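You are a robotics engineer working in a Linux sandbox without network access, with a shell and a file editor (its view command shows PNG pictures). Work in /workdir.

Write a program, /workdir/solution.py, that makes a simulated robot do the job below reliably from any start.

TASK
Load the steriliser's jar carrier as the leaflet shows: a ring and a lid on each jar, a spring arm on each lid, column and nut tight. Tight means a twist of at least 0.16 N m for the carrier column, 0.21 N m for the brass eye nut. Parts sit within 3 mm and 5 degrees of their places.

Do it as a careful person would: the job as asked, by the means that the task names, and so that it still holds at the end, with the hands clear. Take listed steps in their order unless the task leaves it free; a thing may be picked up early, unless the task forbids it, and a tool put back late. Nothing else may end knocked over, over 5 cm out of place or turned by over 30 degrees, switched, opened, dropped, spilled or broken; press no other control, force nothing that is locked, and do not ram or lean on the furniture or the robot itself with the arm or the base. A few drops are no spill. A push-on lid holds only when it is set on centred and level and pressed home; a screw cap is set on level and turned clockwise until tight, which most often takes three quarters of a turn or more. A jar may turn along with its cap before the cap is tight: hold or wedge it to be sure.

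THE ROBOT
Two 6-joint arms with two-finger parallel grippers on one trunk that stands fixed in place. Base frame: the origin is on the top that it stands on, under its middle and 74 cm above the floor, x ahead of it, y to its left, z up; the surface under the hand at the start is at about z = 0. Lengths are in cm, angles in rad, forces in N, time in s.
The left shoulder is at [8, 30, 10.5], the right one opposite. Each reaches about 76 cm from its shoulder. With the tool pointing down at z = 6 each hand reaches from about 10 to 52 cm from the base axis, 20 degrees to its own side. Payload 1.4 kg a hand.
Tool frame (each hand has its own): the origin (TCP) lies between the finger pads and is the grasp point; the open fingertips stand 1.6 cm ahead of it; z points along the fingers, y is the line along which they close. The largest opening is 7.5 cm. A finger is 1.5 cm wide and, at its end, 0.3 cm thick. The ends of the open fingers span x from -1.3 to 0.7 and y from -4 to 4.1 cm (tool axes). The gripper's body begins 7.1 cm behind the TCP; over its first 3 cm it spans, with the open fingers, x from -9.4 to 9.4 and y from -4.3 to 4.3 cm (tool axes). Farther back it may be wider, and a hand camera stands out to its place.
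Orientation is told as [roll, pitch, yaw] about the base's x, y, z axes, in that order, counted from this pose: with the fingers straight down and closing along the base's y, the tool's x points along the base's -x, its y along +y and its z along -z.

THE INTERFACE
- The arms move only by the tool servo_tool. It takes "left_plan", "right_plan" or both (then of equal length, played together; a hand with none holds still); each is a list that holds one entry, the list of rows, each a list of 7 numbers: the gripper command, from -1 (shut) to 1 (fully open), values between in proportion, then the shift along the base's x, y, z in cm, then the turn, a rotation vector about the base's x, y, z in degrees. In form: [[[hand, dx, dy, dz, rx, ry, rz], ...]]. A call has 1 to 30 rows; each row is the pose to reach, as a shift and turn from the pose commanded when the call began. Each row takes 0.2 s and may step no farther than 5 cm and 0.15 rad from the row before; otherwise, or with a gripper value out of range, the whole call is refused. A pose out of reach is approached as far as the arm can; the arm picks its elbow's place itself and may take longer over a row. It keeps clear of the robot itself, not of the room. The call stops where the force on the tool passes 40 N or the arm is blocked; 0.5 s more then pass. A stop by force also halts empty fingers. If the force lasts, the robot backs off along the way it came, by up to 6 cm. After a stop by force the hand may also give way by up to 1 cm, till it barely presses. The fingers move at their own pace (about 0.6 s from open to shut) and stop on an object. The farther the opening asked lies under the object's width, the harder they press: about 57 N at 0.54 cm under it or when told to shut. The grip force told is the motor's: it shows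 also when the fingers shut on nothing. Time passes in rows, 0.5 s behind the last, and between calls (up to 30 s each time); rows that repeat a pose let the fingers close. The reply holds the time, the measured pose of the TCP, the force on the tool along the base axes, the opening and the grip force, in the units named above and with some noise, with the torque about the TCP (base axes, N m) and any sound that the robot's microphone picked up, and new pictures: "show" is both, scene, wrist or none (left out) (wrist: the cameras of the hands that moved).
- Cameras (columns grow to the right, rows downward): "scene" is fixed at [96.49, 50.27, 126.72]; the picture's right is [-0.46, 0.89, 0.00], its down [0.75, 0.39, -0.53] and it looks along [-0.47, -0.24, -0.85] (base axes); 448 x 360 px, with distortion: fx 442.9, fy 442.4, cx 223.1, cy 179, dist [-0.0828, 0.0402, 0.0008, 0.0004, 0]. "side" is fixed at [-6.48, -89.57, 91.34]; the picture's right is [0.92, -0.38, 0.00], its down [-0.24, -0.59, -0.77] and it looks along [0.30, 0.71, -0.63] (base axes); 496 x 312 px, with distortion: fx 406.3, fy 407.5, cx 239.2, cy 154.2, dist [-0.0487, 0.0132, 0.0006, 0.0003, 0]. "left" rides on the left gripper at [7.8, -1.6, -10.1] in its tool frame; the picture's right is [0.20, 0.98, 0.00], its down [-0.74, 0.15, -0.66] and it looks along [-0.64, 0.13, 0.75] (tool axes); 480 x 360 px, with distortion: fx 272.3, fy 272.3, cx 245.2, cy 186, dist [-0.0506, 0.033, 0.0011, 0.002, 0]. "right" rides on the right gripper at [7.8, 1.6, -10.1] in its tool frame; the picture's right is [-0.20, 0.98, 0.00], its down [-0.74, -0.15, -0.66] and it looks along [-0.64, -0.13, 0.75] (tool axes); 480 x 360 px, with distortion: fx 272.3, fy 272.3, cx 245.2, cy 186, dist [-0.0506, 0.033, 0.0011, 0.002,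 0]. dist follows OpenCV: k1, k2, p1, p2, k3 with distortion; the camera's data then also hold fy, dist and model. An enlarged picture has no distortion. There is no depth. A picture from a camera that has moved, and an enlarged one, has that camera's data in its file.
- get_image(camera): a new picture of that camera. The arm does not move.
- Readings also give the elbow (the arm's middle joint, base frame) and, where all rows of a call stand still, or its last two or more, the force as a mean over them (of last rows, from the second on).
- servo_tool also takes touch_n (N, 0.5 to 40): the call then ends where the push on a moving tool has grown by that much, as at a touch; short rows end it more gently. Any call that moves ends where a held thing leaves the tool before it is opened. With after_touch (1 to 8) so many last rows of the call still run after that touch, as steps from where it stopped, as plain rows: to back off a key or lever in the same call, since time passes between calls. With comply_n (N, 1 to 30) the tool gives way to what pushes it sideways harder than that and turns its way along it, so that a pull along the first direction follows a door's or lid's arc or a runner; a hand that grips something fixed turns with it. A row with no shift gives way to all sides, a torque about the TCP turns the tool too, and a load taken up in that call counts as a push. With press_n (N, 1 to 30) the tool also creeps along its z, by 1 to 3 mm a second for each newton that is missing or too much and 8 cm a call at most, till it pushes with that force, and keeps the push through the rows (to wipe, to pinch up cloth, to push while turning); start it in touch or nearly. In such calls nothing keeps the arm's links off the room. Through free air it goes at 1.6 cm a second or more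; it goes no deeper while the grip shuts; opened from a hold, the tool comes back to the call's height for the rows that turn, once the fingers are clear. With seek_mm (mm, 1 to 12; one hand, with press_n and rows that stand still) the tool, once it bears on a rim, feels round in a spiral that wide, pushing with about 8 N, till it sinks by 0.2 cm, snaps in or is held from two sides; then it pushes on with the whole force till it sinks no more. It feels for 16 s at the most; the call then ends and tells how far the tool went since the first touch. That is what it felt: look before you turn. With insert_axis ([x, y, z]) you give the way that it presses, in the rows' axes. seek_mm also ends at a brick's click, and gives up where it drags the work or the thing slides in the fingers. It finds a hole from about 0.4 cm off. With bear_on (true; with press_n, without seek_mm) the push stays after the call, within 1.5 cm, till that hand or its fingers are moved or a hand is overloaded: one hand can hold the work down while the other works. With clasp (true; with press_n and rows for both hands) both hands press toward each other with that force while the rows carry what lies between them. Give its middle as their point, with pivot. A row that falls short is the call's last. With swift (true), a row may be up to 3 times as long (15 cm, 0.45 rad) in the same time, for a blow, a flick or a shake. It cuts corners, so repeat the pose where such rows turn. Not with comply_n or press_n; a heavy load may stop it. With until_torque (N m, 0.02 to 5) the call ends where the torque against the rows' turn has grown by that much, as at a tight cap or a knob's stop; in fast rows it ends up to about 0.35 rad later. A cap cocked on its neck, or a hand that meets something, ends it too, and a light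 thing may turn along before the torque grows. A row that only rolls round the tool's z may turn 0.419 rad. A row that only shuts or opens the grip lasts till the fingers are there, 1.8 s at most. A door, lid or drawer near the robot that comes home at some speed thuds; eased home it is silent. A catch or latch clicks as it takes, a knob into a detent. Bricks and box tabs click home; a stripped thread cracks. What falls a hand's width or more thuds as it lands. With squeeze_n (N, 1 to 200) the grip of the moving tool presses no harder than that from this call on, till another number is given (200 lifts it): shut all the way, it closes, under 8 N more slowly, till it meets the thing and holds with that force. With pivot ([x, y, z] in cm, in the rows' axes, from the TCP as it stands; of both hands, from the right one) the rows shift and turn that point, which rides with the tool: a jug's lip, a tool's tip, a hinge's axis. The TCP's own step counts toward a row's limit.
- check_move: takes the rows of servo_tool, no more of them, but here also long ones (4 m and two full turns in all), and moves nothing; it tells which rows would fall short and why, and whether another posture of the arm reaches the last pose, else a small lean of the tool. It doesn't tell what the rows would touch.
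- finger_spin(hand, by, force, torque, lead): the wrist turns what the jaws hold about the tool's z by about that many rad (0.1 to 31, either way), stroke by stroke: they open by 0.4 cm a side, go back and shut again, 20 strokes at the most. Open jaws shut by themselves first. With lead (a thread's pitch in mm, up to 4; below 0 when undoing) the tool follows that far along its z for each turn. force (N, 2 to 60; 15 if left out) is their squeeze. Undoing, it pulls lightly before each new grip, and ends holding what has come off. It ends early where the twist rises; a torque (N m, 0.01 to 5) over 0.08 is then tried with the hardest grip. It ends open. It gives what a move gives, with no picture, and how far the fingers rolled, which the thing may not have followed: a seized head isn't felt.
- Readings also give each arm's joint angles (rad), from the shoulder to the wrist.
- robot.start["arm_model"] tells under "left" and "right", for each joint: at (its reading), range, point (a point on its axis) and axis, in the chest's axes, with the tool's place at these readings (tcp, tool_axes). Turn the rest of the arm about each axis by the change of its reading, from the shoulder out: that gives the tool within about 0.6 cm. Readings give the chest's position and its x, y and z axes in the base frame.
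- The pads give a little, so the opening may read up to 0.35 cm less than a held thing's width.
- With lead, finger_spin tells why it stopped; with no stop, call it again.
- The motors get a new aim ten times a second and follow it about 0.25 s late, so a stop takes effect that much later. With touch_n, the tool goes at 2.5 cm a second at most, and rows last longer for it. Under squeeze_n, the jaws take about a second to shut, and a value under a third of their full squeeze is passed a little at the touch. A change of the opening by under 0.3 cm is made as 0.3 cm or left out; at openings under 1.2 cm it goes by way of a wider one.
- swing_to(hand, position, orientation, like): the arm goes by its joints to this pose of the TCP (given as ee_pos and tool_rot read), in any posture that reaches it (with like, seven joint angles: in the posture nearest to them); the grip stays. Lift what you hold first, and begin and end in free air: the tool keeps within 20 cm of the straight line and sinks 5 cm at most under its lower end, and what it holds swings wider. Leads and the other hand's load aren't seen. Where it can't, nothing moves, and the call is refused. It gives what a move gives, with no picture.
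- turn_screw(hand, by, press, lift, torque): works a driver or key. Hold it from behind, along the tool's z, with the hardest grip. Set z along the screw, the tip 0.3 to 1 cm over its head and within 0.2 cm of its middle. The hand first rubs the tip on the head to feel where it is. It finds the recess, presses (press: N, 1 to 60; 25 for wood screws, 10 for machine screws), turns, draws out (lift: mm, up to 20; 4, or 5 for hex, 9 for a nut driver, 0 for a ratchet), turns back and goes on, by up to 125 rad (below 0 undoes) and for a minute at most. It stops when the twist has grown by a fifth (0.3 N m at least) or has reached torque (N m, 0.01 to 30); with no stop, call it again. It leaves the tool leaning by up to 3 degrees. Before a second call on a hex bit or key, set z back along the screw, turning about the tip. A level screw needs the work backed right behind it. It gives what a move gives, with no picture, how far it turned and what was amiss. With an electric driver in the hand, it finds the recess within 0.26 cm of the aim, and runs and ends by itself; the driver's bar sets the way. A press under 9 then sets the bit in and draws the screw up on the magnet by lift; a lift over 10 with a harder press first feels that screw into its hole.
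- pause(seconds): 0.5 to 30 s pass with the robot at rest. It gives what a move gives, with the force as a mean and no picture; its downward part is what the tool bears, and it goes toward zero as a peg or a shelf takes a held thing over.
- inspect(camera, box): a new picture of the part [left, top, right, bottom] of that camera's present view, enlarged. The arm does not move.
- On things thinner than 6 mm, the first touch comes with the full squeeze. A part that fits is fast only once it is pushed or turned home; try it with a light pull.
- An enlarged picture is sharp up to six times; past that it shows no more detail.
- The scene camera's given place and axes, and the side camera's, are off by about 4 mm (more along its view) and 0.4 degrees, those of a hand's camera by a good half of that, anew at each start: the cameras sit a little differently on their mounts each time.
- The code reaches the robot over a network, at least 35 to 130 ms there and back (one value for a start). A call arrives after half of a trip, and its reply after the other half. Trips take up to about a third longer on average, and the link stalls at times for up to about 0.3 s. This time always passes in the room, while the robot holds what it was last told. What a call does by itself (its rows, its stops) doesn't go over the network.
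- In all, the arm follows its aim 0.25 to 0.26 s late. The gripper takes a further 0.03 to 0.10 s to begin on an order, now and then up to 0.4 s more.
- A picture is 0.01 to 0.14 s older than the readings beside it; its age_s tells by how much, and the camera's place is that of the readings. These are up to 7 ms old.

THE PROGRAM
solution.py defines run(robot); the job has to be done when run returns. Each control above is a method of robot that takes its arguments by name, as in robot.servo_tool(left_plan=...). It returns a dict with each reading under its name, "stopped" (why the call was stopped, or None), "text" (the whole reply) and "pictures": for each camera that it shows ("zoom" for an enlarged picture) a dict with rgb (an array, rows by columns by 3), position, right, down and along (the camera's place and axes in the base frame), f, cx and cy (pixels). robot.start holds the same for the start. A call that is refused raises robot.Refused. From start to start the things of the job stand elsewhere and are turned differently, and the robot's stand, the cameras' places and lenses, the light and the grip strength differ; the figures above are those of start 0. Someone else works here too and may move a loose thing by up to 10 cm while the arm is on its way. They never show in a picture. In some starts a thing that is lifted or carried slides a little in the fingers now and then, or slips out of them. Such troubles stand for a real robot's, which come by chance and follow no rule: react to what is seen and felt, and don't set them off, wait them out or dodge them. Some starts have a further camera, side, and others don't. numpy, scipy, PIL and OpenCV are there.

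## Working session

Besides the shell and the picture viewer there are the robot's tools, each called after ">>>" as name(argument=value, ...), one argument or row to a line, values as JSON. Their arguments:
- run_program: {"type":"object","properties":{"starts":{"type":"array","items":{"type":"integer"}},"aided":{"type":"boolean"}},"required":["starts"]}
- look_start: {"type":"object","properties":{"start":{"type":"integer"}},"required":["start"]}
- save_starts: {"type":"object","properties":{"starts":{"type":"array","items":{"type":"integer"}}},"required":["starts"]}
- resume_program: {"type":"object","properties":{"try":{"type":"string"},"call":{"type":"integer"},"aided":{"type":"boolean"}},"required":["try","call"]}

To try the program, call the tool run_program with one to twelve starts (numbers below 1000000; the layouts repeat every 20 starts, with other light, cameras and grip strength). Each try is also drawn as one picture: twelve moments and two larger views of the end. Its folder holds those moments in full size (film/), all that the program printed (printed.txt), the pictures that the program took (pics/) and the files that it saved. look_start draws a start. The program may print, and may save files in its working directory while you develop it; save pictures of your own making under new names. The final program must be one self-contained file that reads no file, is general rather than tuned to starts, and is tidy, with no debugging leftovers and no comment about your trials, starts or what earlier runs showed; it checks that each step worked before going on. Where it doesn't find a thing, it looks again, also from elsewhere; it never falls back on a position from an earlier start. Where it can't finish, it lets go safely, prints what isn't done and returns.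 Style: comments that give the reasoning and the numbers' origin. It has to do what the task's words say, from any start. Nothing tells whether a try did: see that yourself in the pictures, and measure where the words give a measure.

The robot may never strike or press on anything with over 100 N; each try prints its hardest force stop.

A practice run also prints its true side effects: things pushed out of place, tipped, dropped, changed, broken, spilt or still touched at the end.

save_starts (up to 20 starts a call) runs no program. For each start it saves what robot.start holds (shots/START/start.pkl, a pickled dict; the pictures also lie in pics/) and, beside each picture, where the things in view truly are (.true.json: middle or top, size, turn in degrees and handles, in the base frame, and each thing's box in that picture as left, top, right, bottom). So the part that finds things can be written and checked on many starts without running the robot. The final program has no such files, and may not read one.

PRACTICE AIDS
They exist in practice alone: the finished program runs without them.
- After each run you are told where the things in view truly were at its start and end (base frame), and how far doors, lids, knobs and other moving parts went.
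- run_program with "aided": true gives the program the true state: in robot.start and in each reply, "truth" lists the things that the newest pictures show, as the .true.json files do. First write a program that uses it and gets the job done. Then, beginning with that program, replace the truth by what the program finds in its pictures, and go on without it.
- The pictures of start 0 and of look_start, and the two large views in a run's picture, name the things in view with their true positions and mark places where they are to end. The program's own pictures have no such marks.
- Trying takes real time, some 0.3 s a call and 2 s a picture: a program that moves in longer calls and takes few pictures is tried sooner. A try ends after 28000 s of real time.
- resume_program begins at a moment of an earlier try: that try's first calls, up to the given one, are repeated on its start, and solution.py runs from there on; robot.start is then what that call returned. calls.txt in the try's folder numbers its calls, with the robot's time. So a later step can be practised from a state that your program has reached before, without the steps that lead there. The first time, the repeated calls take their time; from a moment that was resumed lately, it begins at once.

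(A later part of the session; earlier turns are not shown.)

```bash
cd /workdir; cat src/e_parts.py
```

```text
# ---------------------------------------------------------------- the parts

def edges(points, tangents, first, second, crease):
    """Samples of a shape's edges: point, tangent, the normals of the two faces, and whether it
    shows anywhere (a crease) or only on the outline."""
    columns = np.broadcast_arrays(*(np.asarray(a, float) for a in (points, tangents, first, second)))
    table = np.concatenate(columns, -1).reshape(-1, 12)
    return np.c_[table, np.full(len(table), crease)]


def rim(radius, height, first, second, crease=False, count=48):
    """A round edge between two faces, whose normals are given as (outward, upward)."""
    out = circle(1, 0, count)
    return edges(out * radius + Z * height, cross(Z, out),
                 out * first[0] + Z * first[1], out * second[0] + Z * second[1], crease)


def wall(radius, low, high, rows, sides=48, crease=False):
    """The upright edges of a prism; with many sides, the outline of a cylinder."""
    out = circle(1, 0, sides)
    heights = np.linspace(low, high, 2 * rows + 1)[1::2, None, None]
    half = rot(Z * np.pi / sides)
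    return edges(out * radius + Z * heights, Z, out @ half, out @ half.T, crease)


def bar(start, end, first, second, count, crease=False):
    start, end = np.array(start, float), np.array(end, float)
    return edges(np.linspace(start, end, 2 * count + 1)[1::2], unit(end - start), first, second, crease)


def moved(table, pose):
    vectors = table[:, :12].reshape(-1, 4, 3) @ pose[:3, :3].T
    vectors[:, 0] += pose[:3, 3]
    return np.c_[vectors.reshape(-1, 12), table[:, 12]]


def repeated(table, times):
    return np.concatenate([moved(table, frame(rotation=rot(Z * 2 * np.pi * i / times))) for i in range(times)])


OUT, IN, UP, UNDER = (1, 0), (-1, 0), (0, 1), (0, -1)


class Part:
    """A thing on the table. Its pose has the origin in the middle of its foot and z along its axis.

    The sizes were measured in enlarged pictures."""
    name, radius, height = "", 0.0, 0.0
    weight = 0.0  # N, from how far the wrist sags under it
    tint = (0, 0, 0)  # the mix of log red, green and blue that is higher inside the outline than round it
    outline = details = np.empty((0, 13))
    core = (0, 0, 0)  # a cylinder (radius, from, to) inside it that may hide its own edges
    count, level = 1, 0.0  # how many there are, and how high over the table their colour shows best
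    slope = 0.15  # how far (rad) it may rest off the tilts that attitudes() lists, as on the edge of a mat
    sure = 0.22  # its edges agree at least this well with a picture of it, and half as well with bare ground
    # How it is taken: across this width with this force, the fingertips reaching down to
    # `tips` above its foot, and the pads' middle, `inset` behind the tips, on its axis.
    width = squeeze = tips = inset = 0.0
    spare = 2.2  # how much wider the fingers open
    clear = 2.0  # drawn back this far, they are not yet beside it
    azimuths = range(0, 360, 15)  # the hand's directions round it, in degrees
    offsets = (0.0,)  # how far the TCP lies beside its axis, along the line of closing
    fallen = ()  # the tilts (degrees) at which it may come to rest after a fall
    waists = ()  # where along it it is taken if it lies on its side, the best first
    totter = 0.0  # from this tilt it rights itself when it is stood up: well under its tipping angle
    base = 0.0  # the radius of what it then stands on
    thread = tight = 0.0  # how far over its seat its thread takes hold, and the twist (N m) that is asked for
    twist = 0.7  # how much a radian about its axis counts, in cm

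    def __init__(self, pose):
        self.pose = pose
        self.proven = False  # whether it has been seen from near by

    @property
    def solids(self):
        """Cylinders (radius, from, to) that contain it."""
        return [(self.radius, 0, self.height)]

    @property
    def middle(self):
        return place(self.pose, Z * self.height / 2)

    @property
    def bulk(self):
        """The middle of its main body."""
        return place(self.pose, Z * np.mean(self.solids[0][1:]))

    @property
    def shell(self):
        """Points on its edges, in its own axes."""
        return np.r_[self.outline, self.details][:, :3]

    @property
    def bottom(self):
        return place(self.pose, self.shell)[:, 2].min()

    @property
    def axis(self):
        return self.pose[:3, 2]

    @property
    def hull(self):
        return np.concatenate([circle(radius, height, 12) for radius, *ends in self.solids for height in ends])

    @property
    def surround(self):
        """Points that frame it with a margin of 1.2 cm."""
        offsets = place(self.pose, self.hull) - self.middle
        return self.middle + offsets + 1.2 * unit(offsets)

    @property
    def range(self):
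        """Points round all that it may cover, however it is turned about its main body."""
        return self.bulk + circle(norm(place(self.pose, self.hull) - self.bulk).max() + 0.5, 0, 12)

    def distance(self, points):
        local, gaps = place(inverse(self.pose), points), []
        for radius, low, high in self.solids:
            beyond = np.stack([norm(local[..., :2]) - radius, np.abs(local[..., 2] - (low + high) / 2) - (high - low) / 2], -1)
            gaps.append(norm(np.maximum(beyond, 0)) + np.minimum(beyond.max(-1), 0))
        return np.min(gaps, 0)

    @staticmethod
    def coloured(red, yellow, light):
        """Whether pixels have its colour, given as log(R / G), log(G / B) and log brightness, against the plate's grey.

        The limits lie halfway to the colours of the table (0.3, 0.35) and of the mats (-0.22, -0.15)."""
        raise NotImplementedError

    @classmethod
    def covers(cls, x, y):
        """Its shape from above."""
        return np.hypot(x, y) < cls.radius - 0.2

    @classmethod
    def attitudes(cls):
        """How it may be turned: it stands level, or with one side on the edge of a mat, or it has fallen over."""
        tilts = [(0, 1), (14, 6)] + [(tilt, 12) for tilt in cls.fallen]
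        return [rot(heading(2 * np.pi * i / count) * tilt * DEG) for tilt, count in tilts for i in range(count)]

    @property
    def lies(self):
        return self.axis[2] < 0.7

    @property
    def upside_down(self):
        return self.axis[2] < -0.8

    @staticmethod
    def tool_at(height, azimuth, lean):
        """The tool leans about the line along which the fingers close, so that they still meet the part squarely."""
        return frame(Z * height, rot(Z * azimuth) @ rot(-Y * lean) @ DOWN)

    def grip(self, azimuth, lean, offset=0.0):
        # A fingertip is 1.4 cm wide, so its corner dips by 0.7 cm times the sine of the lean.
        height = self.tips + self.inset * np.cos(lean) + 0.7 * np.sin(abs(lean))
        return self.tool_at(height, azimuth, lean) @ frame([0, offset, self.inset - 1.6])

    def grips(self):
        """The ways to take it: what speaks against each, and the tool's pose in the part's axes."""
        if self.upside_down:
            over = end_for_end(self.height)
            return [(cost, over @ grip) for cost, grip in type(self)(self.pose @ over).grips()]
        if not self.lies:
            # Leaning back brings the fin down and is only for nooks, where it keeps the camera off what stands behind.
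            return [(abs(lean) / 25 + (lean / 40) ** 2 + 1.5 * (lean < 0), self.grip(azimuth * DEG, lean * DEG, offset))
                    for lean in range(-30, 51, 10) for azimuth in self.azimuths for offset in self.offsets]
        # The tips reach 0.9 cm past a lying part's axis; less where a finger would meet the table or a mat's edge.
        down = bearing(-Z @ self.pose[:3, :3])
        return [(abs(roll) / 30 + rank / 2 + 6 * (0.9 - past) ** 2,
                 self.tool_at(waist, down + roll * DEG + np.pi * (lean < 0), lean * DEG) @ frame((past - 1.6) * Z))
                for rank, waist in enumerate(self.waists) for roll in (0, 12, -12, 24, -24) for past in (0.9, 0.6, 0.3)
                for size in (40, 45, 50, 55, 60, 75, 90, 105, 120, 135) for lean in (size, -size)]


class Cup(Part):
    radius, height = 3.2, 1.2


class Plate(Part):
    name, radius, height, tint, sure = "carrier base", 10.0, 2.0, (-1, 0, 1), 0.28
    cups = np.array([[4.55, 4.55, PLATE_TOP], [-4.55, 4.55, PLATE_TOP], [-4.55, -4.55, PLATE_TOP], [4.55, -4.55, PLATE_TOP]])
    outline = rim(radius, PLATE_TOP, OUT, UP, True, 96)
    solids = [(radius, 0, PLATE_TOP), (0.5, PLATE_TOP, height)]

    def distance(self, points):
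        return np.min([super().distance(points), *(Cup(self.pose @ frame(cup)).distance(points) for cup in self.cups)], 0)


class Jar(Part):
    name, radius, height, weight, tint = "jar", 2.7, 7.0, 1.2, (1, -1, 0)
    width, squeeze, tips, inset, waists = 5.4, 25, 3.3, 1.4, (4.6,)
    shoulder, neck, filling, clear = 6.0, 2.0, (0.5, 4.8), 3.3
    solids = [(radius, 0, shoulder), (neck, shoulder, height)]
    # The outline is the filling's. From over 60 degrees above, its wall hides behind the mirroring glass.
    outline = np.r_[rim(2.33, filling[0], (0.87, -0.5), UNDER), wall(2.33, *filling, 10), rim(2.33, filling[1], (0.87, -0.5), UP)]
    details = np.r_[rim(2.7, 0.23, OUT, UNDER), wall(2.7, 0, shoulder, 14), rim(2.7, 6.08, OUT, UP),
                    rim(2.04, 6.97, OUT, UP), wall(2.04, shoulder, 7.0, 3)]
    count, level, fallen = 4, 3.3, (72, 90, 112)  # it may lie across a cup's rim

    @staticmethod
    def coloured(red, yellow, light):
        return red - yellow > 0.35


class Ring(Part):
    name, radius, height, tint = "ring", 2.8, 0.3, (1.0, 0, -0.7)
    width, squeeze, tips, inset, spare, sure = 0.7, 12, -0.15, 0.5, 1.3, 0.45
    hole = 2.1
    offsets = (2.42, -2.42)  # it is taken by its wall, so that it stays round and level
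    outline = np.r_[rim(2.8, 0, OUT, UNDER), rim(2.8, 0.3, OUT, UP), rim(2.1, 0, IN, UNDER), rim(2.1, 0.3, IN, UP)]
    count, level = 4, 1.8

    @staticmethod
    def coloured(red, yellow, light):
        return (red > 0.44) & (yellow > 0.3) & (yellow - red < 0.2)

    @classmethod
    def covers(cls, x, y):
        return np.abs(np.hypot(x, y) - 2.45) < 0.35


class Holder(Part):
    """What a part lies ready on: two bars under a ring, a peg under the spring.

    The fingertips may brush it, so it counts a little lower than it is."""
    radius = 3.6

    def __init__(self, part):
        super().__init__(frame(flat(part.middle)))
        self.height = min(part.pose[2, 3], part.level) - 0.3


class Lid(Part):
    name, radius, height, weight, tint = "lid", 2.7, 1.3, 0.3, (-1.5, 3, -1.5)
    width, squeeze, tips, inset, waists = 5.4, 15, 0.1, 0.45, (0.7,)
    base, totter, fallen = radius, 15 * DEG, (90,)
    outline = np.r_[rim(2.7, 0, OUT, UNDER), rim(2.7, 1.08, OUT, UP)]
    details = np.r_[rim(2.13, 0.8, OUT, UP, True), rim(2.27, 0, OUT, UNDER), rim(1.31, 1.22, OUT, UP, True, 24)]
    count, level = 4, 1.5

    @staticmethod
    def coloured(red, yellow, light):
        return (yellow - red > 0.16) & (red < 0.08)


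class Spring(Part):
    name, radius, height, weight, tint = "spring", 7.45, 1.4, 0.5, (0, -0.4, -0.6)
    width, squeeze, tips, inset, twist = 2.8, 30, 0.45, 0.5, 6.0
    azimuths = [angle for angle in Part.azimuths if 30 <= angle % 90 <= 60]  # the camera looks between two arms
    solids = [(radius, 0, 0.28), (1.4, 0, height)]
    outline = repeated(np.r_[bar((1.9, 0.56, 0.28), (5.4, 0.56, 0.28), Y, Z, 8),
                             bar((1.9, -0.56, 0.28), (5.4, -0.56, 0.28), -Y, Z, 8),
                             bar((1.9, 0.56, 0), (5.4, 0.56, 0), Y, -Z, 8),
                             bar((1.9, -0.56, 0), (5.4, -0.56, 0), -Y, -Z, 8),
                             moved(np.r_[rim(1.07, 0.28, OUT, UP, count=18), rim(1.07, 0, OUT, UNDER, count=18)],
                                   frame(6.4 * X))], 4)
    details = np.r_[rim(1.4, 1.4, OUT, UP, True, 32), rim(0.44, 1.4, IN, UP, True, 16)]
    level = 1.3

    @staticmethod
    def coloured(red, yellow, light):
        return (np.hypot(red - 0.04, yellow) < 0.14) & (light < -0.4)

    @classmethod
    def covers(cls, x, y):
        return (np.minimum(np.abs(x), np.abs(y)) < 0.7) & (np.hypot(x, y) < cls.radius)

    @classmethod
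    def attitudes(cls):
        return [rot(Z * angle * DEG) for angle in range(0, 90, 9)]


class Column(Part):
    name, radius, height, weight = "column", 1.45, 10.6, 2.0
    width, squeeze, tips, inset, spare, waists = 2.85, 35, 4.0, 1.4, 1.7, (5.2, 3.4, 1.4)
    thread, tight, sure, clear = 0.3, 0.16, 0.45, 3.3
    body = 6.6
    solids, core = [(radius, 0, body), (0.4, body, height)], (1.2, 0.05, body - 0.05)
    details = np.r_[wall(1.443, 0, body, 14, 6, True),
                    repeated(bar((1.25, -0.72, 0), (1.25, 0.72, 0), X, -Z, 5, True), 6),
                    repeated(bar((1.25, -0.72, body), (1.25, 0.72, body), X, Z, 5, True), 6),
                    wall(0.39, body + 0.8, 10.5, 10), rim(0.3, 10.6, OUT, UP, True, 12)]
    level = 1.9

    @staticmethod
    def coloured(red, yellow, light):
        return (np.hypot(red - 0.02, yellow - 0.02) < 0.12) & (light > -0.7)

    @classmethod
    def covers(cls, x, y):
        return (np.abs(x) < cls.body / 2) & (np.abs(y) < 1.25)

    @classmethod
    def attitudes(cls):
        return [rot(Z * angle * DEG) @ rot(Y * np.pi / 2) @ rot(Z * spin * DEG)
                for angle in range(0, 360, 15) for spin in (0, 30)] + [np.eye(3), rot(Z * 30 * DEG)]


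class ColumnTop(Part):
    """All that shows grey of a standing column: its sides mirror the table."""
    radius, coloured = Column.radius, Column.coloured


class Stud(Part):
    """The top of the column's stud, which still shows when the carrier is loaded."""
    name, radius, height, sure = "column's stud", 0.39, 1.4, 0.4
    details = np.r_[wall(radius, 0, 1.3, 10), rim(0.3, height, OUT, UP, True, 16)]


class Nut(Part):
    name, radius, height, weight, tint = "eye nut", 1.45, 4.4, 0.8, (0, 1, -1)
    width, squeeze, tips, inset, spare, waists = 2.8, 30, 0.35, 0.8, 1.7, (1.25,)
    base, totter, thread, tight = 0.98, 12 * DEG, 0.3, 0.21
    solids, core = [(radius, 0, 3.4), (1.2, 3.4, height)], (1.3, 0.5, 1.85)
    sure, slope = 0.38, 0.04
    eye = moved(np.concatenate([rim(1.08 + 0.24 * np.cos(a), 0.24 * np.sin(a), heading(a - np.pi / 16),
                                    heading(a + np.pi / 16), count=32) for a in np.arange(16) * np.pi / 8]),
                frame(3.12 * Z, rot(X * np.pi / 2)))
    outline = np.r_[rim(0.96, 0, OUT, UNDER, count=24), rim(1.4, 0.49, OUT, UNDER, count=32), wall(1.4, 0.49, 1.7, 5),
                    rim(1.4, 1.7, OUT, (0.6, 0.8), count=32), eye]
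    details = np.r_[rim(0.96, 0, UNDER, UNDER, True, 24), rim(0.43, 0, UNDER, UNDER, True, 16),
                    rim(1.4, 0.49, UNDER, OUT, True, 32), rim(1.4, 1.7, (0.6, 0.8), OUT, True, 32)]
    level = 1.8

    @staticmethod
    def coloured(red, yellow, light):
        return (yellow > 0.55) & (yellow - red > 0.2)

    @classmethod
    def attitudes(cls):
        """It lies on its knurl, or has tipped 25 degrees farther onto its eye, or it stands."""
        return ([rot(Z * angle * DEG) @ rot(Y * tilt * DEG) @ rot(Z * spin * DEG) for angle in range(0, 360, 20)
                 for tilt, spin in ((90, 0), (90, 45), (90, 90), (90, 135), (115, 90))]
                + [rot(Z * angle * DEG) for angle in range(0, 180, 30)])


class Seat:
    """A part's place on the plate: where its foot belongs, and how much higher it rests if it misses."""

    def __init__(self, plate, kind, spot, rim_height, under=None):
        self.plate, self.kind, self.spot, self.rim, self.under = plate, kind, np.array(spot), rim_height, under
        self.part = None
        self.shift = np.zeros(3)  # how far the part under it is from where the plate puts it

    @property
    def pose(self):
        """Level, with x toward a cup."""
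        pose = self.plate.pose @ frame(self.spot, rot(Z * np.pi / 4))
        return along(pose, Z, pose[:3, 3] + self.shift)

    def home(self, pose):
        """The seated pose that is nearest to a part's."""
        return same_way(self.pose, pose) if self.kind is Spring else along(pose, Z, self.pose[:3, 3])

    def off(self, part):
        return part.middle - place(self.pose, Z * (part.height / 2 + part.thread))

    def holds(self, part):
        """Whether a part is down in its seat, which leaves it under 2 mm of play.

        One that has missed lies higher, and aslant or well to the side; the limits allow for the pictures' error."""
        off, turn = self.off(part), rotvec(part.pose @ inverse(self.home(part.pose)))
        return norm(flat(off)) < 0.45 and abs(off[2]) < 0.45 and norm(flat(turn)) < 5 * DEG and abs(turn[2]) < 3.5 * DEG

    def poses(self, grip):
        """The poses in which a part that is held with this grip may be put on."""
        if self.kind is Ring:
            return np.array([self.hooked(grip, direction * DEG) for direction in range(0, 360, 15)])
        return self.pose @ spins(4 if self.kind is Spring else 24)

    def hooked(self, grip, direction, gap=0.3, above=0.2):
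        """A ring's pose with its free side dipped round the jar's neck, `gap` off it.

        The inner finger does not fit between ring and neck and has to stay `above` the mouth.
        At 15 degrees the free side then hangs just over the shoulder."""
        pinch = unit(flat(place(grip, 1.1 * Z)))
        ring = frame(rotation=rot(Z * direction) @ rot(-Y * 15 * DEG) @ rot(-Z * bearing(pinch)))
        free_side = flat(place(ring, -Ring.hole * pinch + Z * Ring.height / 2))
        lowest = place(ring @ grip, list(itertools.product((-0.7, 0.7), (-0.7, 0.7), [1.6])))[:, 2].min()
        return shifted(ring, self.pose[:3, 3] - heading(direction) * (Jar.neck + gap) - free_side
                       + Z * (self.rim + above - lowest))
```

```bash
cd /workdir; cat src/i_find.py src/j_scout.py src/l_run.py
```

```text
# ---------------------------------------------------------------- finding things

KINDS = (Ring, Lid, Nut, Jar, Spring, Column)


def hues(rgb):
    level = np.log(rgb.astype(np.float32) + 6)
    return np.stack([level[..., 0] - level[..., 1], level[..., 1] - level[..., 2], level.mean(-1)], -1)


def share(views, test, height, unless=None):
    """For each cell of the table, at a height, the share of the views that show a colour there, and their weight."""
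    points, total, weight = Ground.points + height * Z, 0, 0
    for view in views:
        colours = np.moveaxis(hues(cv2.GaussianBlur(view.rgb, (0, 0), 0.7)) - view.grey, -1, 0)
        pixels, sight = view.pixels(points), view.pose[:3, 3] - points
        counts = view.sees(pixels) * (sight @ view.pose[:3, 2] < 0) * (30 / norm(sight)) ** 2
        if unless is not None:
            counts = counts * (1 - view.sample(unless(*colours).astype(np.float32), pixels))
        total, weight = total + counts * view.sample(test(*colours).astype(np.float32), pixels), weight + counts
    return total / (weight + 0.05), weight


def disc(radius):
    return cv2.getStructuringElement(cv2.MORPH_ELLIPSE, (2 * round(radius / Ground.step) + 1,) * 2)


def map_ground(views, plate, feet):
    """The mats are the large blue patches; tall is what is large and neither table nor mat in nearly all views."""
    points = Ground.points
    on_plate = norm(flat(points - plate.middle)) < Plate.radius + 1
    blue = lambda red, yellow, light: (red < -0.1) & (yellow < -0.06)
    wood = lambda red, yellow, light: (red > 0.15) & (yellow > 0.2)
    patches = ((share(views, blue, MAT_TOP, Jar.coloured)[0] > 0.45) & ~on_plate).astype(np.uint8)
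    patches = cv2.morphologyEx(cv2.morphologyEx(patches, cv2.MORPH_OPEN, disc(1)), cv2.MORPH_CLOSE, disc(1.5))
    mats = np.zeros_like(patches)
    for outline in cv2.findContours(patches, cv2.RETR_EXTERNAL, cv2.CHAIN_APPROX_NONE)[0]:
        if cv2.contourArea(outline) * Ground.step ** 2 > 150:
            cv2.fillConvexPoly(mats, (16 * cv2.boxPoints(cv2.minAreaRect(outline))).round().astype(np.int32), 1, shift=4)
    table, weight = share(views, wood, 0, Jar.coloured)
    by_robot = (points[..., 0] < 11) & (np.min([np.abs(points[..., 1] - y) for y in (0, *feet[:, 1])], 0) < 13)
    clear = ((table > 0.5) | (mats > 0) | on_plate) & ~by_robot
    other = ((table < 0.2) & (weight > 0.2) & ~clear & (points[..., 0] > 11)).astype(np.uint8)
    tall = cv2.morphologyEx(cv2.morphologyEx(other, cv2.MORPH_CLOSE, disc(1.5)), cv2.MORPH_OPEN, disc(4)) > 0
    # Small things on the table are parts, which are kept track of by themselves.
    clear = cv2.morphologyEx(clear.astype(np.uint8), cv2.MORPH_CLOSE, disc(4)) > 0
    return Ground(mats > 0, tall, clear & ~tall)


def candidates(kind, views, heights, allowed):
    """Places where the views show a patch of a part's colour and shape, the best first."""
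    side = np.arange(-10, 10.1, Ground.step)
    offsets = np.stack(np.broadcast_arrays(side[:, None], side, 0), -1)
    shapes = {}
    for spin in spins(24)[:12]:
        inside = kind.covers(*np.moveaxis(place(spin, offsets)[..., :2], -1, 0)).astype(np.uint8)
        around = cv2.dilate(inside, disc(2)) - cv2.dilate(inside, disc(1))
        shapes[inside.tobytes()] = inside / inside.sum() - 0.7 * around / around.sum()
    fits = []
    for height in heights:
        colour = share(views, kind.coloured, height)[0]
        # Seen at a slant, a tall part leaves a streak; the blur puts the peak in its middle.
        fit = np.max([cv2.filter2D(colour, -1, shape) for shape in shapes.values()], 0)
        fits.append(cv2.GaussianBlur(fit, (0, 0), 3 if kind is Jar else 0.5) * allowed)
    best, found = np.max(fits, 0), []
    while best.max() > 0.15 and len(found) < kind.count + 7:
        cell = np.unravel_index(best.argmax(), best.shape)
        found.append((best[cell], Ground.points[cell] + Z * heights[np.argmax([fit[cell] for fit in fits])]))
        best[norm(Ground.points - Ground.points[cell]) < 3.5] = 0
    return found


def leaning_ring(views, plate):
    """The ring on edge, in or against the carrier, along which the views show most of its colour."""
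    colour = np.stack([share(views, Ring.coloured, height)[0] for height in np.arange(0, 9, Ground.step)], -1)
    cells, found = np.argwhere(norm(Ground.points - flat(plate.middle))[..., None] < Plate.radius + 3), []
    for direction, tilt, foot in itertools.product(np.arange(0, 360, 15) * DEG, np.arange(50, 90, 12) * DEG, (0, 0.6, 1.2, 1.8)):
        pose = frame(Z * (foot + Ring.radius * np.sin(tilt)), rot(heading(direction) * tilt))
        steps = (place(pose, circle((Ring.radius + Ring.hole) / 2, 0, 24)) / Ground.step).round().astype(int)
        fit = colour[tuple((cells[:, None] + steps).T)].mean(0)
        found.append((fit.max(), shifted(pose, Ground.points[tuple(cells[fit.argmax(), :2])])))
    return Ring(max(found, key=lambda each: each[0])[1])


def best_fit(kind, poses, views, doubt):
    """Fit a part from each of these poses, roughly; then the likeliest three in earnest."""
    if len(poses) > 3:
        rough = [fit_edges(kind, pose, views, doubt, (0.9, 0.6, 0.35, 0.2)) for pose in poses]
        poses = [pose for pose, _ in sorted(rough, key=lambda fit: -fit[1])[:3]]
    return max((fit_edges(kind, pose, views, doubt) for pose in poses), key=lambda fit: fit[1])


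def identify(guess, views):
    """Poses of a part whose main body is about where a guess has it, the likeliest first, and how well they agree."""
    kind, point = type(guess), guess.bulk

    def worth(view):
        shown = view.sees(view.pixels(guess.range)).mean()
        return (shown ** 3 * view.focal[0] / norm(view.pose[:3, 3] - point)
                * ((point - view.pose[:3, 3]) @ view.pose[:3, 2] > 0))

    # However it is turned, it rests on the same ground.
    parts = [guess] + [kind(frame(rotation=rotation)) for rotation in kind.attitudes()]
    groups = [[shifted(part.pose, flat(point - part.bulk) + Z * (guess.bottom - part.bottom))
               for part in parts if part.lies == lies] for lies in (False, True)]
    views, doubt = sorted(views, key=worth)[-3:], [0.7] * 3 + [kind.slope] * 2 + [0.15]
    fits = [best_fit(kind, group, views, doubt) for group in groups if group]
    if kind is Jar:
        # The filling fits as well end for end; only the glass round it tells the ends apart.
        fits.append(fit_edges(kind, fits[1][0] @ end_for_end(sum(kind.filling)), views, doubt))
    # Some parts lie only after a mishap, and from afar look much the same then.
    fits.sort(key=lambda fit: -fit[1] * (0.7 if kind.fallen and kind(fit[0]).lies else 1))
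    if kind is not Column:
        return fits
    # The column's long edges also fit some way along itself, and end for end: only its stud tells the ends apart.
    fits = [best_fit(kind, [fits[0][0] @ frame(Z * slide) for slide in (0, -1.2, 1.2, -2.4, 2.4)], views, doubt)]
    if kind(fits[0][0]).lies:
        fits.append(fit_edges(kind, fits[0][0] @ end_for_end(kind.body), views, doubt))
    return [max(fits, key=lambda fit: sum(agreement(Stud, fit[0] @ frame(Z * (kind.height - below)), view)
                                          for below in (Stud.height, 2 * Stud.height) for view in views))]


def detect(kind, views, room, heights, hints):
    """The parts of a kind that the views may show and the room doesn't know of yet, the likeliest first."""
    ground = room.ground
    # The leaflet has pictures of the parts and a grey border, and the robot's own foot plates are grey.
    allowed = np.where(ground.to_tall > 0, 1, 0.6) * (ground.to_tall > -1.5) * (ground.to_clear < 1)
    patches = candidates(kind, views, heights, allowed)
    if kind is Column:
        rise = Column.body - Column.radius
        patches += [(strength, point - rise * Z) for strength, point in candidates(ColumnTop, views, heights + rise, allowed)]
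    found, usual = [], kind(frame(rotation=kind.attitudes()[0]))
    guesses = [(strength, kind(shifted(usual.pose, point - usual.bulk))) for strength, point in patches]
    for strength, guess in guesses + [(0.5, hint) for hint in hints]:
        if all(part.distance(guess.bulk) > 0.3 or not isinstance(part, kind) for part in room.parts):
            pose, score = identify(guess, views)[0]
            if score > 0.6 * kind.sure:
                found.append((score + strength / 2, kind(pose)))
    parts = []
    for _, part in sorted(found, key=lambda each: -each[0]):
        if not room.knows(part, parts):
            parts.append(part)
    return parts


# ---------------------------------------------------------------- looking

class Scout:
    """Finds out, with the hands' cameras, where the hands and the parts truly are."""

    def __init__(self, robot):
        self.arms = self.left, self.right = Arm(robot, "left"), Arm(robot, "right")
        self.room = Room(self.arms)
        self.plate, self.loaded = None, []
        self.random = np.random.default_rng(0)  # makes a second look or attempt differ from the first
        self.parked = set()
        self.phantoms = []  # parts that were made out from afar but did not show from near by

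    def gets_to(self, arm, *poses):
        """Go to the first of these poses that there is a way to, if any."""
        self.parked.discard(arm)
        return any(q is not None and self.room.travel(arm, q) for q in map(arm.posture, poses))

    def go(self, arm, *poses):
        if not self.gets_to(arm, *poses):
            raise Failed(f"the {arm.side} arm finds no way to {poses[0][:3, 3].round()}")

    def park(self, arm):
        if arm not in self.parked:
            self.go(arm, arm.leaning(arm.foot + 24 * heading(np.sign(arm.foot[1]) * 65 * DEG) + 20 * Z, 15 * DEG))
            self.parked.add(arm)

    def make_way(self, arm):
        """Get the other arm out of this one's way."""
        self.park(self.left if arm is self.right else self.right)
        self.parked.discard(arm)

    # -- calibration

    def spot_plate(self):
        """Look round with the left hand till the plate is found; gives its rough middle."""
        arm = self.left
        for (reach, height), direction in itertools.product(((20, 17), (32, 15)), (-20, 15, -50, 45)):
            outward = heading(direction * DEG)
            self.go(arm, arm.leaning(arm.foot + reach * outward + height * Z, 8 * DEG))
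            found = find_plate(arm.look(), arm.tip + 10 * outward, 26)
            if found is not None:
                return flat(found[:3, 3])
        raise Failed("the carrier base was not found")

    def calibration_postures(self, arm, middle, count):
        """Postures that show the plate and differ as much as they can, in an order that makes short ways."""
        found, outward = [], rot(Z * bearing(middle - arm.foot))
        for _ in range(1500):
            lean, side, roll, distance = self.random.uniform([-15, -35, -112, 24], [35, 35, 112, 42])
            tool = outward @ rot(-Y * lean * DEG) @ rot(X * side * DEG) @ rot(Z * roll * DEG) @ DOWN
            sight = tool @ arm.eye[:3, :3] @ unit(np.array([0, -0.25, 1]))  # above the fingertips
            pose = frame(middle - distance * sight - tool @ arm.eye[:3, 3], tool)
            # The leaflet stands beyond the plate; near the foot the hand would meet its own arm.
            reach = norm(flat(place(pose, HAND[:, :3]) - arm.foot))
            if (sight[2] < -0.6 and 13 < reach.min() and reach.max() < max(42, norm(middle - arm.foot) - 8)
                    and self.room.clearance(arm, [pose], hand_balls(OPENING))[0] > 2):
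                q = arm.posture(pose)
                found += [] if q is None else [q]
            if len(found) > 6 * count:
                break
        chosen = found[:1]
        while len(chosen) < min(count, len(found)):
            chosen.append(max(found, key=lambda q: norm(np.array(chosen) - q).min()))
        return sorted(chosen, key=lambda q: q[5])

    def calibrate_arm(self, arm, middle, count, plate=None):
        """Learn an arm's errors, and its camera's white, from the plate. Gives the plate's pose,
        or None if the views don't agree within 1 mm, as when the plate was moved meanwhile."""
        views, greys = [], []
        for q in self.calibration_postures(arm, middle, count):
            if self.room.travel(arm, q):
                view = arm.look(middle + circle(Plate.radius + 1, PLATE_TOP))
                view.plate = find_plate(view, middle, 15)
                if view.plate is not None:
                    pixels = view.pixels(place(view.plate, np.r_[circle(3, PLATE_TOP), circle(8, PLATE_TOP)]))
                    greys.append(hues(view.sample(view.rgb, pixels))[view.sees(pixels)])
                    views.append(view)
        if len(views) <= count / 2:
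            return None
        plate, misfit = calibrate(arm, views, plate)
        arm.grey = np.median(np.concatenate(greys), 0)
        return plate if misfit < 0.1 else None

    def calibrate_arms(self):
        for _ in range(4):
            pose = self.calibrate_arm(self.left, self.spot_plate(), 12)
            self.park(self.left)
            if pose is None:
                continue
            self.make_way(self.right)
            agreed = self.calibrate_arm(self.right, pose[:3, 3], 8, pose) is not None
            self.make_way(self.left)
            # The plate ties the two arms together only if it has stayed where it was.
            if agreed and norm(self.spot_plate() - flat(pose[:3, 3])) < 1:
                self.plate = Plate(pose)
                self.room.parts.append(self.plate)
                return
        raise Failed("the arms could not be calibrated on the carrier base")

    # -- looking round

    def lookouts(self, arm):
        """Tool poses to look from: above everything on the table, and too near the foot to meet the leaflet."""
        side = np.sign(arm.foot[1])
        tools = np.array([arm.leaning(arm.foot + reach * heading(side * direction * DEG) + Z * height, lean * DEG, roll * DEG)
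                          for direction, reach, (height, lean), roll in itertools.product(
                              range(-75, 121, 15), (17, 24, 31, 38), ((15, 0), (19, 15), (23, 30)), (0, 55, -55, 105, -105))])
        tools = tools[arm.leeway(tools) > 0.05]
        tools = tools[norm(flat(place_all(tools, HAND[:, :3]) - arm.foot)).max(1) < 42]
        return tools[self.room.clearance(arm, tools, arm.balls, arm.held) > 2]

    def scan(self, arm, points, most):
        """Views that show each of these points about three times, picked greedily."""
        self.make_way(arm)
        if not arm.held:
            arm.open_to(OPENING)
        tools, chosen, seen = self.lookouts(arm), [], np.zeros(len(points))
        # Beyond 7 pixels a cm a view shows no more of the parts' shapes.
        worth = np.array([np.minimum(arm.sharpness(tool, points) / 7, 1) * self.random.uniform(0.85, 1) for tool in tools])
        while len(chosen) < min(most, len(tools)):
            gains = np.sum(np.exp(-seen / 1.5) - np.exp(-(seen + worth) / 1.5), 1)
            if gains.max() < 0.01 * len(points):
                break
            chosen.append(arm.posture(tools[gains.argmax()]))
            seen += worth[gains.argmax()]
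            worth[gains.argmax()] = 0
        chosen = [q for q in chosen if q is not None]
        while chosen:
            q = chosen.pop(int(np.argmin([norm(q - arm.q) for q in chosen])))
            if self.room.travel(arm, q):
                yield arm.look()

    def nearest_arm(self, point):
        return min(self.arms, key=lambda arm: norm(point - arm.foot))

    def look_down(self, arm, part):
        """Go to a lookout, near by if it can be, that shows a part well."""
        self.make_way(arm)
        tools = self.lookouts(arm)
        sharpness = np.array([arm.sharpness(tool, part.range) for tool in tools])
        worth = ((sharpness.min(1) + 0.2 * sharpness.mean(1)) * self.random.uniform(0.9, 1, len(tools))
                 - 0.6 * norm(arm.postures(tools) - arm.q))
        self.go(arm, *tools[np.argsort(-worth)[:3]])

    def confirm(self, part, views, heights):
        """Take an enlarged picture of a part that was made out from afar, and settle how it lies."""
        kind, arm = type(part), self.nearest_arm(part.middle)
        self.look_down(arm, part)
        view = arm.look(np.r_[part.surround, part.range])
        polish = lambda pose: fit_edges(kind, pose, [view], [0.3] * 3 + [0.05] * 3)
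        part.pose, score = max((polish(pose) for pose, _ in identify(part, views + [view])), key=lambda fit: fit[1])
        if score < 1.2 * part.sure:
            # From afar it may have been misjudged altogether, so the new picture is also searched by itself.
            for other in detect(kind, [view], self.room, heights, ())[:1]:
                pose, rival = polish(other.pose)
                if rival > 1.15 * score:
                    part.pose, score = pose, rival
        return score > 0.9 * part.sure

    def missing(self, kind):
        return kind.count - sum(isinstance(part, kind) for part in self.room.parts)

    def make_out(self, views, kinds, lifts=(0,), hints=()):
        """Enter the missing parts that the views show into the room: the likeliest from left to right, then the rest."""
        heights = {kind: kind.level + np.array(lifts) for kind in kinds if self.missing(kind)}
        found = [(max(rank + 1 - self.missing(kind), 0), -part.middle[1], part) for kind in heights
                 for rank, part in enumerate(detect(kind, views, self.room, heights[kind], hints))]
        for *_, part in sorted(found, key=lambda each: each[:2]):
            kind = type(part)
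            # Once, a part may have been moved meanwhile; twice at one place, something only looks like it.
            if (self.missing(kind) and self.confirm(part, views, heights[kind]) and not self.room.knows(part)
                    and sum(isinstance(other, kind) and norm(other.bulk - part.bulk) < 5 for other in self.phantoms) < 2):
                self.room.parts.append(part)

    def survey(self):
        """Look over the whole table, from new places each time, until every part is found."""
        views = []
        for _ in range(3):
            self.room.unknown = max(self.room.unknown, TALLEST)
            for arm, (low, high) in ((self.left, (12, 80)), (self.right, (-42, 20))):
                points = np.array(list(itertools.product(range(0, 67, 3), range(low, high, 3), [2.0])))
                views += self.scan(arm, points[np.abs(norm(flat(points - arm.foot)) - 37.5) < 26.5], 10)
            if not self.loaded:
                self.room.ground = map_ground(views, self.plate, np.array([arm.foot for arm in self.arms]))
            self.make_out(views, KINDS)
            if not any(map(self.missing, KINDS)):
                break
        self.room.unknown = 0.0

    def search(self, part):
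        """Find a part again that was moved or has slipped: first round its last place, then everywhere."""
        arm = self.left if self.left.held else self.nearest_arm(part.middle)
        around = flat(part.middle) + 2 * Z + np.concatenate([circle(radius, 0, 4 * radius) for radius in (2, 6, 10, 14)])
        if part is self.plate:
            self.room.unknown = max([TALLEST] + [place(each.pose, each.hull)[:, 2].max() for each in self.loaded])
            for view in itertools.chain(*(self.scan(self.left, around, 4) for _ in range(2))):
                if self.move_plate(follow_plate(view, part.pose, 12)):
                    self.room.unknown = 0.0
                    return
            raise Failed("the carrier base was not found again")
        self.room.parts.remove(part)
        self.phantoms += [] if part.proven else [part]
        self.room.unknown = TALLEST
        # It may have come down on the jars, if any are in the carrier; on the bare plate its colour hides the column.
        on_plate = norm(flat(part.middle - self.plate.middle)) < 14
        lifts = (0, Jar.shoulder) if on_plate and self.loaded else (0,)
        offsets = np.r_[[0 * X], circle(2.5, 0, 6), circle(5, 0, 12)][:None if on_plate and isinstance(part, Column) else 1]
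        hints = [part] + [type(part)(shifted(part.pose, offset + Z * (MAT_TOP - part.bottom))) for offset in offsets]
        self.make_out(list(self.scan(arm, around, 5)), [type(part)], lifts, hints)
        if self.missing(type(part)):
            self.survey()
        self.room.unknown = 0.0

    # -- close looks

    def observe(self, arm, part, shift=0.5, tilt=0.1):
        """Fit a part, expected within this shift (cm) and tilt, to an enlarged picture; tells whether it shows."""
        kind, views, held = type(part), [arm.look(part.surround)], part is arm.held
        # A lying part is often seen end-on, which tells less of its height and slope than is known already.
        freedom = np.array([1, 1, 0.35, 0.2, 0.2, 1] if part.lies and not held else [1] * 6)
        pose, score = fit_edges(kind, part.pose, views, np.repeat([shift, tilt], 3) * freedom)
        if not (held or part.lies):
            # The edges of what lies under glass can tilt a free fit, so the expected tilt gets fits of its own.
            pose, score = max((pose, score), *(fit_edges(kind, shifted(part.pose, offset), views, [0.2] * 3 + [0.01] * 3, FINE)
                                               for offset in (0 * X, *circle(0.2, 0, 6))), key=lambda fit: fit[1])
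        # It may lie farther off than one fit reaches, and slides by up to 2 cm in the fingers.
        # Such a fit has to be clearly the better one.
        steps = np.r_[np.diag([1, 1, 1, 0.25, 0.25, 0.3]) * freedom, [np.r_[0, 0, 0, 0.5 * part.axis]]]
        starts = [shifted(turned(part.pose, rot(step[3:]), part.middle), step[:3]) for step in np.r_[steps, -steps]]
        starts += [shifted(part.pose, -2 * Z)] * held
        other, rival = best_fit(kind, starts, views, np.repeat([0.7, 0.15], 3) * freedom)
        if rival > max(1.2 * score, part.sure):
            pose, score = other, rival
        if score > 0.7 * part.sure:
            part.pose, part.proven = pose, True
        return score > 0.7 * part.sure

    def examine(self, arm, part):
        if not self.observe(arm, part):
            raise Lost(part)

    def observe_held(self, arm):
        """See how the part sits in the fingers now, since it may have slid; tells whether it shows."""
        arm.held.pose = arm.pose @ arm.hold
        shows = self.observe(arm, arm.held, 0.2, 0.07)
        arm.hold = inverse(arm.pose) @ arm.held.pose
        return shows

    def observe_plate(self, arm):
        """Follow the plate's pose; tells whether enough of it shows."""
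        view = arm.look(self.plate.pose[:3, 3] + circle(Plate.radius + 0.5, PLATE_TOP))
        load = [part for part in self.loaded if isinstance(part, (Jar, Lid))]
        return self.move_plate(follow_plate(view, self.plate.pose, 1.5, load))

    def observe_seat(self, arm, seat):
        """Find a seat by the plate and by the part under it, which has a millimetre of play.

        Where the jars hide the plate, that part alone has to do."""
        play, part = 0.1 if self.observe_plate(arm) else 0.5, seat.under
        seat.shift = np.zeros(3)
        if part is not None:
            pose, score = fit_edges(type(part), part.pose, [arm.look(part.surround)], [play / 2] * 3 + [0.003] * 3,
                                    (0.1 + play, *FINE))
            if score > min(part.sure, 0.3):  # the held part covers half of it
                shift = place(pose, part.height * Z) - place(part.pose, part.height * Z)
                seat.shift = unit(shift) * min(norm(shift), play)
                return
        if play > 0.1:
            raise Lost(self.plate)

    def move_plate(self, pose):
        """Take over a new pose of the plate, if there is one, for all that is on it too."""
        if pose is not None:
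            change = pose @ inverse(self.plate.pose)
            for part in (self.plate, *self.loaded):
                part.pose = change @ part.pose
        return pose is not None


def run(robot):
    job = Job(robot)
    try:
        job.calibrate_arms()
        job.survey()
        job.load()
        print("The carrier is loaded.")
    except (Failed, robot.Refused) as failure:
        print(f"Not done: {failure}. On the carrier so far: {[part.name for part in job.loaded]}")
    for step in (job.empty_hands, *(lambda arm=arm: job.park(arm) for arm in job.arms)):
        try:
            step()
        except (Failed, robot.Refused) as failure:
            print(f"Not tidied up: {failure}")
```

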